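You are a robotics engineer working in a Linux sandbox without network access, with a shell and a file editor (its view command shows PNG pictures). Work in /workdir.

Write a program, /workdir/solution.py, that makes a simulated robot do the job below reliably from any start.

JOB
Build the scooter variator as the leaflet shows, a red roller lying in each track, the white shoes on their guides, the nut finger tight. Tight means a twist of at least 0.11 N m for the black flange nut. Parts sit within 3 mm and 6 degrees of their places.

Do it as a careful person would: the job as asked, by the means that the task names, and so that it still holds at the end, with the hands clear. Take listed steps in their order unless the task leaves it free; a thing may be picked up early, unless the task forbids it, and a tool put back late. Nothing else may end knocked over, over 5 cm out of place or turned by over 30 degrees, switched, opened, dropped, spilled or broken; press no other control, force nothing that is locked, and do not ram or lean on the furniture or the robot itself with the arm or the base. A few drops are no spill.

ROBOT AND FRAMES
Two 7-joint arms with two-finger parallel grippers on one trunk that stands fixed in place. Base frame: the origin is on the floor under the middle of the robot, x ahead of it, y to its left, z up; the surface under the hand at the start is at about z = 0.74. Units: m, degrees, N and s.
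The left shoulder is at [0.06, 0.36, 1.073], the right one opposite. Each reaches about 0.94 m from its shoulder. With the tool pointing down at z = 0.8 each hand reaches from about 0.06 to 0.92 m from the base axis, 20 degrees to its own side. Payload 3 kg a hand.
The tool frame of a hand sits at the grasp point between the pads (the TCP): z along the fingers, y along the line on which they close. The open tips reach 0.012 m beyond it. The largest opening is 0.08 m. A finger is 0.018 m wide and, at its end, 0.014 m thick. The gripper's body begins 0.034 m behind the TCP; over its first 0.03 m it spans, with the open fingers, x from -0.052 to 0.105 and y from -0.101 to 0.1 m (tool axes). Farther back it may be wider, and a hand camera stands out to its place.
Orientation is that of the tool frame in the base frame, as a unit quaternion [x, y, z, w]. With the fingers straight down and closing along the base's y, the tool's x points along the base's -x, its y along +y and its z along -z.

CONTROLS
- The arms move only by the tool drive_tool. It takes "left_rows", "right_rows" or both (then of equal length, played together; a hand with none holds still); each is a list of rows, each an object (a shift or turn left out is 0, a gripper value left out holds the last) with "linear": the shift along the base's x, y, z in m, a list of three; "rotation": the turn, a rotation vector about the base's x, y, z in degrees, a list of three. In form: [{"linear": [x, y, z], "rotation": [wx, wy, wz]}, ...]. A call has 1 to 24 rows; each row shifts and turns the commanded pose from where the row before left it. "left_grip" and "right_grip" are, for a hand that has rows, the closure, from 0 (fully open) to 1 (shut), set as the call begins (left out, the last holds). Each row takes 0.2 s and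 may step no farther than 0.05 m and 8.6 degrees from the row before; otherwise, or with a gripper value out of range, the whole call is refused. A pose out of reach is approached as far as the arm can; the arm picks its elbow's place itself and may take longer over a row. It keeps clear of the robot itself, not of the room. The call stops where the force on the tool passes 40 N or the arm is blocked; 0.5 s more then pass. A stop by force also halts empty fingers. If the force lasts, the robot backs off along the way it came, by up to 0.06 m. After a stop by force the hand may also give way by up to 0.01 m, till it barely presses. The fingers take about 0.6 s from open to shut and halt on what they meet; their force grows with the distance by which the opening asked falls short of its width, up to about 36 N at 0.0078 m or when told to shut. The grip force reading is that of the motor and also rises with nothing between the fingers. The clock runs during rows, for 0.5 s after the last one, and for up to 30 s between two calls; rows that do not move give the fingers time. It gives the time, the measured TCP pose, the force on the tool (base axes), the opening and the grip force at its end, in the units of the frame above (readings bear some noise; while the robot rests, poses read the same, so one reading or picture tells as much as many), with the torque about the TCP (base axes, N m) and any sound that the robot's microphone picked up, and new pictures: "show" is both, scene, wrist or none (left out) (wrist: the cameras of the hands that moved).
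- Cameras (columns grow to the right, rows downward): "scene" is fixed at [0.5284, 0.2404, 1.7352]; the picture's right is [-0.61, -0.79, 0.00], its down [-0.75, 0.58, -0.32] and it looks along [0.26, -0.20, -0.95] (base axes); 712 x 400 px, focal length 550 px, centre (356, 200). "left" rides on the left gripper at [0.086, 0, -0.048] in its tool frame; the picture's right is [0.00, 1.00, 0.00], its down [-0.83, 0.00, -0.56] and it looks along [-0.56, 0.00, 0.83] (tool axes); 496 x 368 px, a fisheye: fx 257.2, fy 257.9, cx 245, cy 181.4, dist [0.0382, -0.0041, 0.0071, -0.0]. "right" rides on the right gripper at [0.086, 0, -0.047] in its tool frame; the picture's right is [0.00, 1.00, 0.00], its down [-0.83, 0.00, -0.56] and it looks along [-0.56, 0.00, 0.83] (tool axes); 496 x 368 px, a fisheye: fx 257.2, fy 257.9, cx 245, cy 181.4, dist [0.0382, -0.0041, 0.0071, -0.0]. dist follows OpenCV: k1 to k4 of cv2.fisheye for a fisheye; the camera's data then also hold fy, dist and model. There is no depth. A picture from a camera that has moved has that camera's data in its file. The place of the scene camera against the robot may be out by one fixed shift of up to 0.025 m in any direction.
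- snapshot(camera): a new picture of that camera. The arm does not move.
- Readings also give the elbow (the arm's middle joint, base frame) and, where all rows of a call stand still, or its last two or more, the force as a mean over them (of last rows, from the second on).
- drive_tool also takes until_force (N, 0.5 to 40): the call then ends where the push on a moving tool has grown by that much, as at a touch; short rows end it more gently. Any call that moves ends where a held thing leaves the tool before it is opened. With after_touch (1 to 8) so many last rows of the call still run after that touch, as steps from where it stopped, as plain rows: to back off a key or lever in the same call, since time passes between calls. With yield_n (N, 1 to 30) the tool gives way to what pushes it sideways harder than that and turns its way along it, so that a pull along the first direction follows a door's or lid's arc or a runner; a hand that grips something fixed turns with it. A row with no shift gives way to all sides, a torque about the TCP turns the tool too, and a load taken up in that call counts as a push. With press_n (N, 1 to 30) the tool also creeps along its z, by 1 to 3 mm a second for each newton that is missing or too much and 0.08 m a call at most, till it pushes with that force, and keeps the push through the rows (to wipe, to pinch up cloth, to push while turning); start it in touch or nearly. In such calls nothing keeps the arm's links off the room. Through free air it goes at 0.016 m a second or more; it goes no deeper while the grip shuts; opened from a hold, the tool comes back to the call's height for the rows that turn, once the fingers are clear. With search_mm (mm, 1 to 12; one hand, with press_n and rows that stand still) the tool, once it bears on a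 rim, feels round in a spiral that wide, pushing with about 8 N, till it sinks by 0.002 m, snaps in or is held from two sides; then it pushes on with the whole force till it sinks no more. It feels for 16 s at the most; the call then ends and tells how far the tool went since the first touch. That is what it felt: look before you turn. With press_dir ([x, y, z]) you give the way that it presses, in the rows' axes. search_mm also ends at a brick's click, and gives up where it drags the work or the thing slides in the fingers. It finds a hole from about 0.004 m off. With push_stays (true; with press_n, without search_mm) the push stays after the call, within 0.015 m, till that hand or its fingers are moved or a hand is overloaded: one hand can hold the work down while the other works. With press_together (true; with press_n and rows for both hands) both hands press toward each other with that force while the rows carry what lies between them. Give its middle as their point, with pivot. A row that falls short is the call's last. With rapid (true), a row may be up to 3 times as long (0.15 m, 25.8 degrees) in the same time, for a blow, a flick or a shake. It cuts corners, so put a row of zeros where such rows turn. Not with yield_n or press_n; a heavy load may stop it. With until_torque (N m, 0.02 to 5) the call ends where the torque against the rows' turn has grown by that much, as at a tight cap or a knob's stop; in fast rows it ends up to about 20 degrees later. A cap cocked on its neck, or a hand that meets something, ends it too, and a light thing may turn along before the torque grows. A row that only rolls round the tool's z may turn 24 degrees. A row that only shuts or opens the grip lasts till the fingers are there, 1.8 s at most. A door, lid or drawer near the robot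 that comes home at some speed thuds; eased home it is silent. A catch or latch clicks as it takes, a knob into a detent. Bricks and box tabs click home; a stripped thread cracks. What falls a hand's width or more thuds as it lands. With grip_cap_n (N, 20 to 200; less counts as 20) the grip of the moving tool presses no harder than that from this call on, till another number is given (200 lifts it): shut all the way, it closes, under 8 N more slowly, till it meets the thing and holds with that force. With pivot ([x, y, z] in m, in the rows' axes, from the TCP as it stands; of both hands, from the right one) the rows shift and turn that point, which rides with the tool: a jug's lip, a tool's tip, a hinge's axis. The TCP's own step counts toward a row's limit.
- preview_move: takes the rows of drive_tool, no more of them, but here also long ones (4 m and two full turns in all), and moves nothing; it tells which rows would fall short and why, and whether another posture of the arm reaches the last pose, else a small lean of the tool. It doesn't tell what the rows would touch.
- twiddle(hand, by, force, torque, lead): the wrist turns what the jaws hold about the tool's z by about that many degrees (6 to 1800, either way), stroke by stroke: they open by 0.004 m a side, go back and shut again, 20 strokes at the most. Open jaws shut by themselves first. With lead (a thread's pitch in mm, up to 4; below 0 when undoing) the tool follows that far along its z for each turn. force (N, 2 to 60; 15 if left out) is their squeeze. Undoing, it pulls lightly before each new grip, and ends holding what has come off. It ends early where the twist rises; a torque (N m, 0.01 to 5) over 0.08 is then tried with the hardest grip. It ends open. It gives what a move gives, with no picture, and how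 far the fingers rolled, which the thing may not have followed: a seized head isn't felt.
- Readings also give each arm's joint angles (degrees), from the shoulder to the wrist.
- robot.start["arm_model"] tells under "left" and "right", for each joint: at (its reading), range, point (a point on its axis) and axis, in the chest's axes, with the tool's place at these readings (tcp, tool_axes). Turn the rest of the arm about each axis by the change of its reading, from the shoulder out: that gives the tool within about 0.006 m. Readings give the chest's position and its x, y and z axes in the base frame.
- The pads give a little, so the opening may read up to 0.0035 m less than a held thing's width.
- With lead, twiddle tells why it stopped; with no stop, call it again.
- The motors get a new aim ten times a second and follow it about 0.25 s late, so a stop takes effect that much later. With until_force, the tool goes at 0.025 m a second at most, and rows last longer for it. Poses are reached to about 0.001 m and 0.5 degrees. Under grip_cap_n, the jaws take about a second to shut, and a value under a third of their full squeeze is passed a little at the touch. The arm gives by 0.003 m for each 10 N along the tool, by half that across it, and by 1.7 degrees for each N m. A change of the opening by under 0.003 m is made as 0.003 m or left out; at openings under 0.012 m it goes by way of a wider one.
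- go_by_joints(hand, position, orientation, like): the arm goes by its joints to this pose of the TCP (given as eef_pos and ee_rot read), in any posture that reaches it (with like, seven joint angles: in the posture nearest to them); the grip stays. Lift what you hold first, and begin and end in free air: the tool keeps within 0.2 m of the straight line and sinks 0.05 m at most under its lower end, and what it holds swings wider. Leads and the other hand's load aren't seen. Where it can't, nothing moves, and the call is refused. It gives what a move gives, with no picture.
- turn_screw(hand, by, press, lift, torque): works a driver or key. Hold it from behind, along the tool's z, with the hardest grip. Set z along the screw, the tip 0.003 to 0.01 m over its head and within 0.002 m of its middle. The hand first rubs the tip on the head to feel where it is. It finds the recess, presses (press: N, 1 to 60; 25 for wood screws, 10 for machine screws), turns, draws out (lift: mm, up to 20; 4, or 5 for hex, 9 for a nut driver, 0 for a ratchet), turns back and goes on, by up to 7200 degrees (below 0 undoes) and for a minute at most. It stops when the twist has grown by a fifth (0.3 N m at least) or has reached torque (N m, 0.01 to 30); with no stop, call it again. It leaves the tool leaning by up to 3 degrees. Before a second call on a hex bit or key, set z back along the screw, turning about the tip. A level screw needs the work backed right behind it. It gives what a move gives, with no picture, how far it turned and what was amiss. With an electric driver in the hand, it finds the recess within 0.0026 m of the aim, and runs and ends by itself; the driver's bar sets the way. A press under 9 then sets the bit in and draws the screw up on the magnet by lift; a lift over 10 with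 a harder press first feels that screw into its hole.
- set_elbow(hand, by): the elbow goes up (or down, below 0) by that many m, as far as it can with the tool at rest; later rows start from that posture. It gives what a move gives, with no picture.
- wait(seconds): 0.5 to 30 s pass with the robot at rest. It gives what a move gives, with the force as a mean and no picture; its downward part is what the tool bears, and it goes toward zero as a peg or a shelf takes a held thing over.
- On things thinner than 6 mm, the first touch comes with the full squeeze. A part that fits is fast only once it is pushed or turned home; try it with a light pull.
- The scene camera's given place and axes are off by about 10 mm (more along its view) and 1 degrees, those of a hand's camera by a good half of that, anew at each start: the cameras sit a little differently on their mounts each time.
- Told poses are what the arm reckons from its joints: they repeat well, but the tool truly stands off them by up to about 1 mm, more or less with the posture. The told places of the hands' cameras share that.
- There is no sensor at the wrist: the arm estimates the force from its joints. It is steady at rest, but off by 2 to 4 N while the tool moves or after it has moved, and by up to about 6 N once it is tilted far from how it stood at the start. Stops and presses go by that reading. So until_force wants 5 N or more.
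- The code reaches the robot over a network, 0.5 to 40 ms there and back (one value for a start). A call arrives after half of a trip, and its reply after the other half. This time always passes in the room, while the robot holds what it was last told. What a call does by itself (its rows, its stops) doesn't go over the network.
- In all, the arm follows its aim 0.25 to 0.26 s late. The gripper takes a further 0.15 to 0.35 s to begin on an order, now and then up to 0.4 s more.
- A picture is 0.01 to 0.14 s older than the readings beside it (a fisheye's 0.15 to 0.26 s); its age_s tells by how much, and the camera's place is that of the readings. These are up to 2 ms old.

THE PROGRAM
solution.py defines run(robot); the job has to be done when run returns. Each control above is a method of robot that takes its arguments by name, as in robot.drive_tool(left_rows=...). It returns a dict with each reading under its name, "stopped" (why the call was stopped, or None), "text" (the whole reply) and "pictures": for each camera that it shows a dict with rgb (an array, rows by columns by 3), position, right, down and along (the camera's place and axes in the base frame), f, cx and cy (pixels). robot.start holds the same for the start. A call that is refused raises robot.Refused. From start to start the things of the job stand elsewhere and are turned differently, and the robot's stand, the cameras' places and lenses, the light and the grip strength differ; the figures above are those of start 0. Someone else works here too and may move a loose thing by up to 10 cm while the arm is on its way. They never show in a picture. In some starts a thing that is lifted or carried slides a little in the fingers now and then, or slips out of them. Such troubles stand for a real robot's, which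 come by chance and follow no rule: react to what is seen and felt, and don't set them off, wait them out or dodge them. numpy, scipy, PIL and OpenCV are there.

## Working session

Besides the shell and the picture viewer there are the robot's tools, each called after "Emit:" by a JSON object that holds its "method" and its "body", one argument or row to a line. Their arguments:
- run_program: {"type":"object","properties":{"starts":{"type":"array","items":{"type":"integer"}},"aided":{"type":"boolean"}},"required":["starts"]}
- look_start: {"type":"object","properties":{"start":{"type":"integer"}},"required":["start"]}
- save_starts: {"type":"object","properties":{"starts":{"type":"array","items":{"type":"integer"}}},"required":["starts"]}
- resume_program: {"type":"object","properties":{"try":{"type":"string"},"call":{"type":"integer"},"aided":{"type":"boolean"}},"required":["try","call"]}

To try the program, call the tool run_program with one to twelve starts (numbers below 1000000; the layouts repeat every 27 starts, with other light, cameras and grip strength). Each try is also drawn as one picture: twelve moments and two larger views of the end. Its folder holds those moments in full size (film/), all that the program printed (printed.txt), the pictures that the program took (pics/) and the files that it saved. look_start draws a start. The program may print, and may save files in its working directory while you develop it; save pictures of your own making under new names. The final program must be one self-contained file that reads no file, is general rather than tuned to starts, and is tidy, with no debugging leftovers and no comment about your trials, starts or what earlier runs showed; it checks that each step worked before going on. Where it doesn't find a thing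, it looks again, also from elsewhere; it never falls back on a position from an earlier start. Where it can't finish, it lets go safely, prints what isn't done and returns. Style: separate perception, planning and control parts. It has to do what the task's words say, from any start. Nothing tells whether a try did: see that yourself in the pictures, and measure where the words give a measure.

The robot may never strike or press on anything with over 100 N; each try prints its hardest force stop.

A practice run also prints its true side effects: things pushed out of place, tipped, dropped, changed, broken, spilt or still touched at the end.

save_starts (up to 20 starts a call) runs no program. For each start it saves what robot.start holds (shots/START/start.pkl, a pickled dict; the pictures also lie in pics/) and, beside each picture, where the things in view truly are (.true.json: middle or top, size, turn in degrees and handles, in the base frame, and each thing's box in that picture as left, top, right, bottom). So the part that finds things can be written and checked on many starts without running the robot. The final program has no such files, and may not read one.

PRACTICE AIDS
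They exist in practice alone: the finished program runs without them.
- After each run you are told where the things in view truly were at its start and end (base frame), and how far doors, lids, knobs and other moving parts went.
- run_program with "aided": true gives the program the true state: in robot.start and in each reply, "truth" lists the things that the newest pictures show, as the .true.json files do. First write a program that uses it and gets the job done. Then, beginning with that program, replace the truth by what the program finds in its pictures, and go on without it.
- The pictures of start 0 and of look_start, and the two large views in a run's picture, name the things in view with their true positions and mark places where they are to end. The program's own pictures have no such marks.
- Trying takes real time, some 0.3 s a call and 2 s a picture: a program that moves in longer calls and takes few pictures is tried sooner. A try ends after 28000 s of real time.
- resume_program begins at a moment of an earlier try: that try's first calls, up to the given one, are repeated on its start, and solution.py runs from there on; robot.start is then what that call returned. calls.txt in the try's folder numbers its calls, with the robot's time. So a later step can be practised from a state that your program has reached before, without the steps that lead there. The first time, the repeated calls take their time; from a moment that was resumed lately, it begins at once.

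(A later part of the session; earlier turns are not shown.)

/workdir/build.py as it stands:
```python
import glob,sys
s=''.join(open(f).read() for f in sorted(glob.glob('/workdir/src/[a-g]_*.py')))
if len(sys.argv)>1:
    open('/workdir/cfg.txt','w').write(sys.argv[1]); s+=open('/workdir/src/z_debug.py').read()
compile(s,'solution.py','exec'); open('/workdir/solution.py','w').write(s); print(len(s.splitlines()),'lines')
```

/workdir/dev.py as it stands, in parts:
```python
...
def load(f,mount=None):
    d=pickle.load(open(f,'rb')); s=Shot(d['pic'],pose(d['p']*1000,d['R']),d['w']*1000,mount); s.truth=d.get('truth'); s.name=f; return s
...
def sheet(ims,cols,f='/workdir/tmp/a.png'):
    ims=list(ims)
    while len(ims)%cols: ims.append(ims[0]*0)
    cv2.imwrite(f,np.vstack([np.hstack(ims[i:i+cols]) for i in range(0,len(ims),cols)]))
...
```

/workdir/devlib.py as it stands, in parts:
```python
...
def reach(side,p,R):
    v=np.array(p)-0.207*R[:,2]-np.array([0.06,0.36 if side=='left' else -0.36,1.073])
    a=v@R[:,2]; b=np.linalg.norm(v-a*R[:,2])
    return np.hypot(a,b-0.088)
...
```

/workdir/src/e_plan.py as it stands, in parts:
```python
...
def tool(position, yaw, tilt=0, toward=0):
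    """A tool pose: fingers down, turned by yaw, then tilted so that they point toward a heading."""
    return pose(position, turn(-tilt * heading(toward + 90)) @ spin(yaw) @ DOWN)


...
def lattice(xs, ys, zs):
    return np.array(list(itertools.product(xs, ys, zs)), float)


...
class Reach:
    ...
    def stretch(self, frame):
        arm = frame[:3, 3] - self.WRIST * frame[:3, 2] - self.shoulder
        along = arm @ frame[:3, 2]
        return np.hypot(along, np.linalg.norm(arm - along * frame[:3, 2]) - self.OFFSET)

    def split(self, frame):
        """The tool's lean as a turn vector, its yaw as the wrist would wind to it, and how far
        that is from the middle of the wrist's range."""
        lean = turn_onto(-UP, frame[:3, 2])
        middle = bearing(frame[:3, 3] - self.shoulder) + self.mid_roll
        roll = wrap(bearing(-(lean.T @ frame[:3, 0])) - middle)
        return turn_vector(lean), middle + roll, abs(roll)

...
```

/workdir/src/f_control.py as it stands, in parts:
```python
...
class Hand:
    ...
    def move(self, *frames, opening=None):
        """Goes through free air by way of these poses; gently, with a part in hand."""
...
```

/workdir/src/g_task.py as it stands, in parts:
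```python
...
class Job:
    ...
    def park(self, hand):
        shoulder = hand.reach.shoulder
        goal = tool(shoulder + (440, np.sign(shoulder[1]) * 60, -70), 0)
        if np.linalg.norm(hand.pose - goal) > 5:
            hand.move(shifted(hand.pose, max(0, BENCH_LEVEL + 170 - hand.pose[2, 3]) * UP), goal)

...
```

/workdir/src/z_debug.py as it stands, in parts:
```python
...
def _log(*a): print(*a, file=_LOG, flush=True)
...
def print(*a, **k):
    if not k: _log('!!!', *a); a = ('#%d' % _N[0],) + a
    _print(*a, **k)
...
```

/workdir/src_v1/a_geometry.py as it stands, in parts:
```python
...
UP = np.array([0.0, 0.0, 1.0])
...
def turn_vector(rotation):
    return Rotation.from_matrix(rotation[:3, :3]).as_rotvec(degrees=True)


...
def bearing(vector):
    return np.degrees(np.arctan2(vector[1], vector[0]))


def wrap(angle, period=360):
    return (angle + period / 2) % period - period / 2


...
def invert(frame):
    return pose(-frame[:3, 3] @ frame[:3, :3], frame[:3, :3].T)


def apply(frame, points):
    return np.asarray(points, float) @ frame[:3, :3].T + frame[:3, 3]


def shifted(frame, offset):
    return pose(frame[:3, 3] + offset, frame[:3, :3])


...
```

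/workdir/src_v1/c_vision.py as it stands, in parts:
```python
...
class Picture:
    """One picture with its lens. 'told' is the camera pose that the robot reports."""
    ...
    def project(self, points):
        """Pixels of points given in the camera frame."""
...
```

Emit:
{"method": "run_program", "body": {
  "starts": [0],
  "aided": true
}}

```text
start 0: the program ran to its end; ended at 29 s after 12 calls; force stops 0; side effects: none; picture: runs/018_start0/film.png
truly, at the start (base frame, m): pulley sleeve middle [0.665, -0.001, 0.761], turned -65.0 degrees; ramp plate middle [0.869, -0.165, 0.747], turned -63.0 degrees; red roller weight middle [0.755, 0.38, 0.757], turned -90.0 degrees; red roller weight middle [0.755, 0.33, 0.757], turned -90.0 degrees; red roller weight middle [0.755, 0.28, 0.757], turned -90.0 degrees; red roller weight middle [0.855, 0.38, 0.757], turned -90.0 degrees; red roller weight middle [0.848, 0.33, 0.757], turned -90.0 degrees; red roller weight middle [0.855, 0.28, 0.757], turned -90.0 degrees; white guide shoe middle [0.679, -0.193, 0.749], turned -14.0 degrees; white guide shoe middle [0.664, -0.239, 0.749], turned 26.0 degrees; white guide shoe middle [0.741, -0.312, 0.749], turned 25.0 degrees; black flange nut middle [0.91, -0.28, 0.746], turned -77.0 degrees
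truly, at the end (base frame, m): pulley sleeve middle [0.665, -0.001, 0.761], turned -65.0 degrees; ramp plate middle [0.869, -0.165, 0.747], turned -63.0 degrees; red roller weight middle [0.755, 0.38, 0.757], turned -90.0 degrees; red roller weight middle [0.755, 0.33, 0.757], turned -90.0 degrees; red roller weight middle [0.755, 0.28, 0.757], turned -90.0 degrees; red roller weight middle [0.855, 0.38, 0.757], turned -90.0 degrees; red roller weight middle [0.848, 0.33, 0.757], turned -90.0 degrees; red roller weight middle [0.855, 0.28, 0.757], turned -90.0 degrees; white guide shoe middle [0.679, -0.193, 0.749], turned -14.0 degrees; white guide shoe middle [0.664, -0.239, 0.749], turned 26.0 degrees; white guide shoe middle [0.741, -0.312, 0.749], turned 25.0 degrees; black flange nut middle [0.91, -0.28, 0.746], turned -77.0 degrees; black damper rubber middle [0.685, -0.492, 0.754], turned -90.0 degrees; black damper rubber middle [0.81, -0.492, 0.754], turned -90.0 degrees
```

```bash
cd /workdir; cat > t15.py <<'EOF'
from dev import *
ims=[]
for k in range(5):
    pics,L=pickle.load(open(f'runs/018_start0/h{k}.pkl','rb')); P=Picture(pics['right'])
    im=np.ascontiguousarray(P.rgb[:,:,::-1]); im=cv2.resize(im,None,fx=2,fy=2,interpolation=cv2.INTER_CUBIC)
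    for pts,col in ((lattice([-52,-32,32,77,105],[-101,101],[-34]),(0,255,0)),(lattice([-52,-32,0,32,77,105],[0],[-34]),(0,0,255)),(lattice([-52,-32,0,32,77,105],[0],[-64]),(255,0,255))):
        for p in P.project(apply(invert(P.told)@L,pts)): cv2.circle(im,(int(p[0]*2+.5),int(p[1]*2+.5)),2,col,-1)
    ims.append(im[::-1,::-1][100:600,200:800])
sheet(ims,3)
EOF
python t15.py
```

```text
(no output)
```

View /workdir/tmp/a.png

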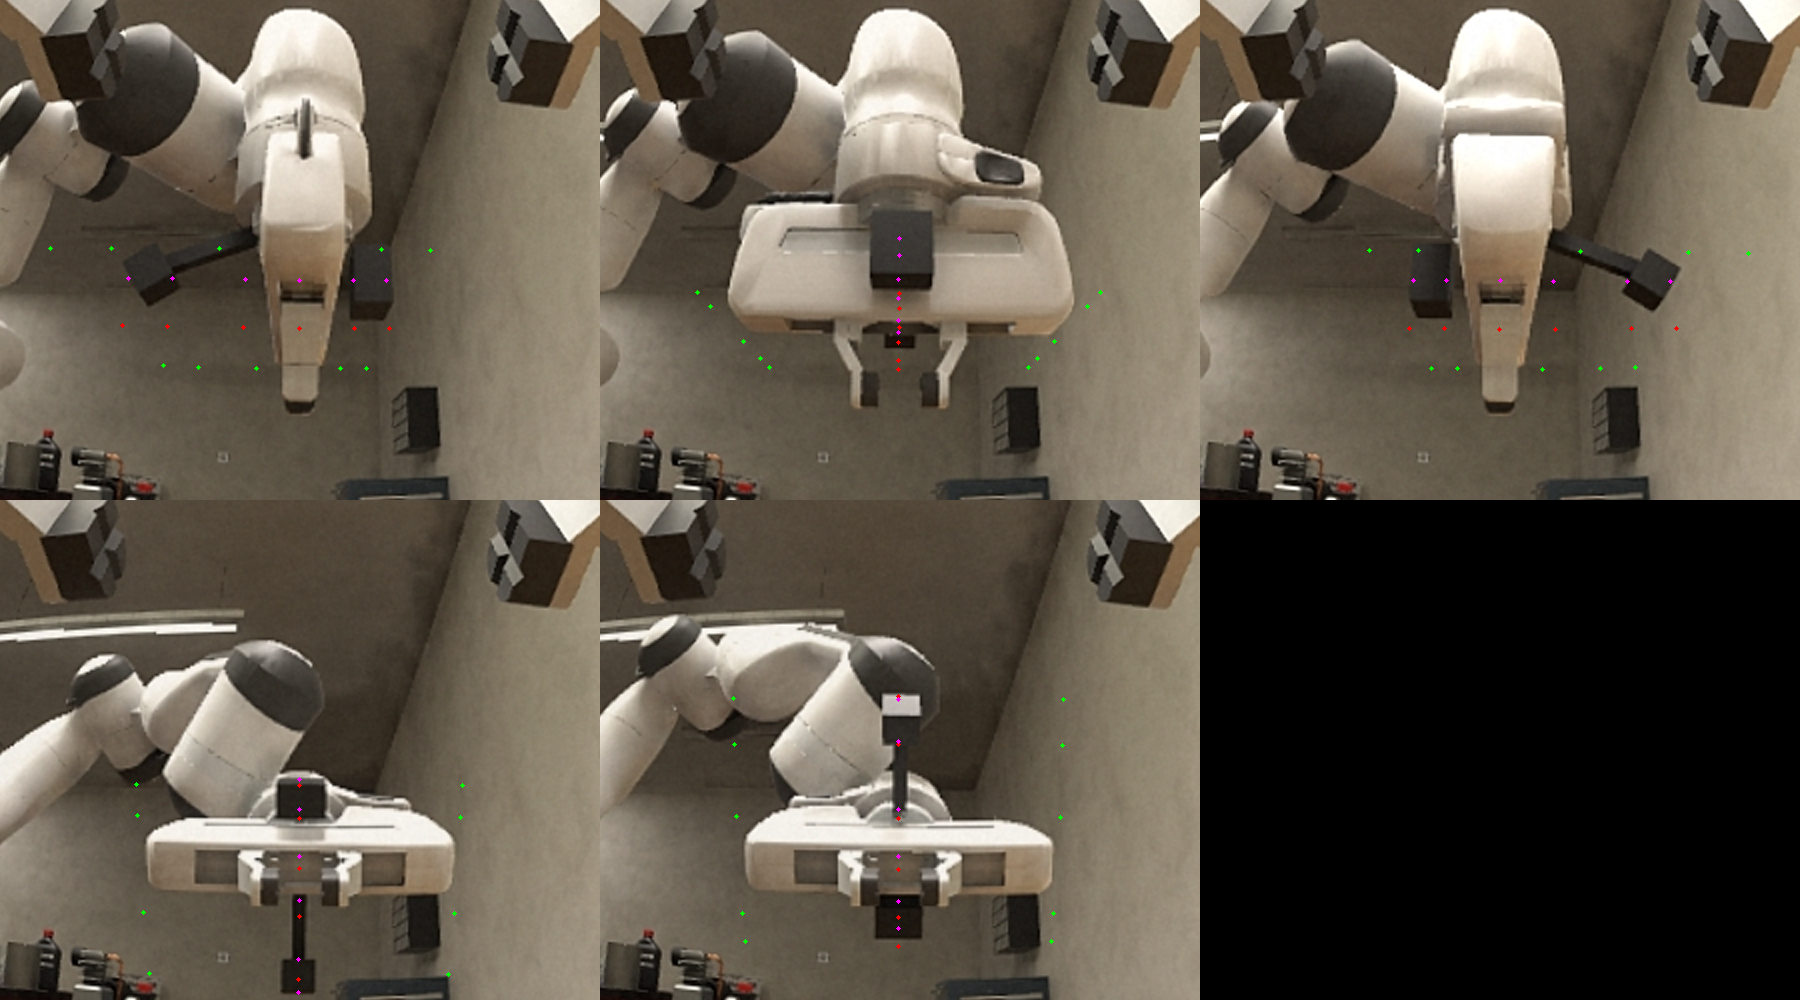

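```bash
cd /workdir; cat > hook3.py <<'EOF'
def hook(job):
    out = []
    _log(job.robot.start['arm_model']['left'])
    for h, other, places in ((job.fitter, job.helper, ((620, 350), (640, 170), (640, -50), (720, -90), (800, 220))), (job.helper, job.fitter, ((640, -40), (680, -250), (820, -150)))):
        job.park(other)
        for p in places:
            base = bearing(np.array([*p, 0]) - h.reach.shoulder)
            h.move(tool((*p, 900), base + h.reach.mid_roll))
            for tilt, toward in itertools.product((52, -34, -20), range(0, 360, 30)):
                f = tool((*p, 758), base + toward + (180 if tilt > 0 else 0), abs(tilt), base + toward)
                rows = h.rows([shifted(f, 60 * UP), f], 60)
                way = [h.pose] + h.reach.way(h.pose, shifted(f, 60 * UP), 30, 16) + [f]
                rows = [{"linear": ((b[:3, 3] - a[:3, 3]) / 1000).tolist(), "rotation": turn_vector(b[:3, :3] @ a[:3, :3].T).tolist()} for a, b in zip(way, way[1:])]
                try: r = job.robot._r.preview_move(**{h.side + '_rows': rows}); t = r['text']
                except job.robot.Refused as e: t = 'REFUSED ' + str(e)
                out.append((h.side, p, tilt, toward, h.reach.stretch(f), wrap(h.reach.split(f)[1] - base - h.reach.mid_roll), t))
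    _pk.dump(out, open('prev.pkl', 'wb'))
    raise SystemExit
EOF
python build.py "{'hook':'hook3.py'}"
```

```text
1742 lines
```

Emit:
{"method": "run_program", "body": {
  "starts": [0],
  "aided": true
}}

```text
start 0: the program ran to its end; ended at 32 s after 298 calls; force stops 0; side effects: none; picture: runs/019_start0/film.png
truly, at the start (base frame, m): pulley sleeve middle [0.665, -0.001, 0.761], turned -65.0 degrees; ramp plate middle [0.869, -0.165, 0.747], turned -63.0 degrees; red roller weight middle [0.755, 0.38, 0.757], turned -90.0 degrees; red roller weight middle [0.755, 0.33, 0.757], turned -90.0 degrees; red roller weight middle [0.755, 0.28, 0.757], turned -90.0 degrees; red roller weight middle [0.855, 0.38, 0.757], turned -90.0 degrees; red roller weight middle [0.848, 0.33, 0.757], turned -90.0 degrees; red roller weight middle [0.855, 0.28, 0.757], turned -90.0 degrees; white guide shoe middle [0.679, -0.193, 0.749], turned -14.0 degrees; white guide shoe middle [0.664, -0.239, 0.749], turned 26.0 degrees; white guide shoe middle [0.741, -0.312, 0.749], turned 25.0 degrees; black flange nut middle [0.91, -0.28, 0.746], turned -77.0 degrees
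truly, at the end (base frame, m): pulley sleeve middle [0.665, -0.001, 0.761], turned -65.0 degrees; ramp plate middle [0.869, -0.165, 0.747], turned -63.0 degrees; red roller weight middle [0.755, 0.38, 0.757], turned -90.0 degrees; red roller weight middle [0.755, 0.33, 0.757], turned -90.0 degrees; red roller weight middle [0.755, 0.28, 0.757], turned -90.0 degrees; red roller weight middle [0.855, 0.38, 0.757], turned -90.0 degrees; red roller weight middle [0.848, 0.33, 0.757], turned -90.0 degrees; red roller weight middle [0.855, 0.28, 0.757], turned -90.0 degrees; white guide shoe middle [0.679, -0.193, 0.749], turned -14.0 degrees; white guide shoe middle [0.664, -0.239, 0.749], turned 26.0 degrees; white guide shoe middle [0.741, -0.312, 0.749], turned 25.0 degrees; black flange nut middle [0.91, -0.28, 0.746], turned -77.0 degrees; black damper rubber middle [0.81, -0.492, 0.754], turned -90.0 degrees; leaflet middle [1.078, 0.134, 0.873], turned -91.0 degrees; black damper rubber middle [0.685, -0.492, 0.754], turned -90.0 degrees
```

```bash
cd /workdir; head -c 2500 runs/019_start0/log.txt; echo; python - <<'EOF'
import pickle,collections,re
out=pickle.load(open('runs/019_start0/prev.pkl','rb'))
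seen=collections.Counter(re.sub(r'[-\d.]+','#',o[-1])[:260] for o in out)
for k,v in seen.most_common(8): print(v,k)
EOF
```

```text
{'at': [3.33, -10.78, 3.66, 128.14, 0.74, 62.66, 6.52], 'range': [[-164.0, 164.0], [-99.0, 99.0], [-164.0, 164.0], [6.0, 174.0], [-164.0, 164.0], [-33.0, 179.0], [-209.0, 119.0]], 'point': [[0.06, 0.36, 0.0], [0.06, 0.36, 0.0], [0.001, 0.3634, 0.3104], [0.0814, 0.3535, 0.3258], [0.4577, 0.309, 0.2225], [0.4577, 0.309, 0.2225], [0.5451, 0.299, 0.1154]], 'axis': [[0.0, 0.0, -1.0], [0.0582, 0.9983, 0.0], [0.1867, -0.0109, -0.9824], [0.1206, 0.9926, 0.0119], [-0.8821, 0.1017, 0.4599], [0.1147, 0.9934, 0.0005], [0.0006, -0.0006, 1.0]], 'slides': [False, False, False, False, False, False, False], 'tcp': [0.545, 0.299, 0.0154], 'tool_axes': [[-1.0, 0.0011, 0.0006], [0.0011, 1.0, 0.0006], [-0.0006, 0.0006, -1.0]]}
  #1 r 10 | 499.2 -419.8 1002.2 F 0.0 1.5 -2.4 w79.9 
  #2 l 7 | 620.2 350.0 899.8 F 0.8 0.3 -0.5 w79.9 
  #3 l 6 | 639.8 169.5 899.5 F 0.7 0.0 -0.1 w79.9 
  #4 l 7 | 639.4 -50.0 900.6 F -0.3 0.5 -0.1 w79.9 
  #5 l 4 | 720.3 -89.2 899.8 F 0.2 0.9 -0.1 w79.9 
  #6 l 9 | 800.6 220.0 900.2 F 0.0 -0.9 -0.8 w79.9 
  #7 l 12 | 499.3 419.4 1002.3 F -0.8 -0.8 0.5 w79.9 
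  #8 r 12 | 640.1 -40.3 899.9 F 0.6 1.1 -2.3 w79.9 
  #9 r 7 | 680.0 -250.6 900.4 F -0.5 -1.0 -1.9 w79.9 
  #10 r 6 | 819.4 -149.9 899.3 F -0.3 -0.7 -1.4 w79.9 

220 every row is in reach
5 left hand would fall short: row #, #, # (row #: the arm is stretched; short by # m and # degrees; no clear posture reaches the last pose from here; it does with the tool turned by [#, #, #] degrees about the base axes)
5 left hand would fall short: row #, #, #, #, #, # (row #: the arm is stretched; short by # m and # degrees; no clear posture reaches the last pose from here)
4 left hand would fall short: row #, # (row #: the arm is stretched; short by # m and # degrees; no clear posture reaches the last pose from here; it does with the tool turned by [#, #, #] degrees about the base axes)
4 left hand would fall short: row #, #, #, # (row #: the arm is stretched; short by # m and # degrees; no clear posture reaches the last pose from here; it does with the tool turned by [#, #, #] degrees about the base axes)
4 left hand would fall short: row #, #, #, #, #, #, #, # (row #: the arm is stretched; short by # m and # degrees; no clear posture reaches the last pose from here)
4 right hand would fall short: row #, #, #, #, #, #, #, #, # (row #: the arm is stretched; short by # m and # degrees; no clear posture reaches the last pose from here)
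3 left hand would fall short: row # (row #: the arm is stretched; short by # m and # degrees; no clear posture reaches the last pose from here; it does with the tool turned by [#, #, #] degrees about the base axes)
```

```bash
cd /workdir; python - <<'EOF'
import pickle,collections,re
out=pickle.load(open('runs/019_start0/prev.pkl','rb'))
for s,p,t,tw,st,roll,txt in out:
    ok=txt.startswith('every'); pred=st<711 and abs(roll)<154
    if ok!=pred: print(s[0],p,t,tw,'%.0f %.0f'%(st,roll),'OK' if ok else txt[27:200])
EOF
```

```text
l (620, 350) 52 0 428 -135  row 13 (row 13: joint 5 at its end (1 is at the shoulder); short by 0.012 m and 0.0 degrees; no clear posture reaches the last pose from here; it does with the tool turned 
l (620, 350) 52 300 453 165 OK
l (620, 350) 52 330 418 -165 OK
l (620, 350) -34 120 556 165 OK
l (620, 350) -34 150 595 -165 OK
l (620, 350) -20 120 523 165 OK
l (620, 350) -20 150 547 -165 OK
l (640, 170) 52 300 499 165 OK
l (640, 170) 52 330 463 -165 OK
l (640, 170) -34 120 604 165 OK
l (640, 170) -34 150 645 -165 OK
l (640, 170) -20 120 572 165 OK
l (640, 170) -20 150 596 -165 OK
l (640, -50) 52 300 591 165 OK
l (640, -50) 52 330 554 -165 OK
l (640, -50) -34 120 701 165 OK
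l (640, -50) -20 120 670 165 OK
l (640, -50) -20 150 695 -165 OK
l (720, -90) 52 300 675 165 OK
l (720, -90) 52 330 636 -165 OK
l (800, 220) 52 300 632 165 OK
l (800, 220) 52 330 594 -165 OK
l (800, 220) -20 120 712 165 OK
l (800, 220) -20 240 712 -75 OK
r (640, -40) 52 30 510 165 OK
r (640, -40) 52 60 547 -165 OK
r (640, -40) -34 180 712 135 OK
r (640, -40) -34 210 696 165 OK
r (640, -40) -34 240 655 -165 OK
r (640, -40) -20 210 648 165 OK
r (640, -40) -20 240 623 -165 OK
r (680, -250) 52 30 480 165 OK
r (680, -250) 52 60 517 -165 OK
r (680, -250) -34 210 664 165 OK
r (680, -250) -34 240 623 -165 OK
r (680, -250) -20 210 615 165 OK
r (680, -250) -20 240 591 -165 OK
r (820, -150) 52 30 627 165 OK
r (820, -150) 52 60 665 -165 OK
r (820, -150) -34 90 722 45 OK
r (820, -150) -20 90 713 45 OK
r (820, -150) -20 270 713 -135 OK
```

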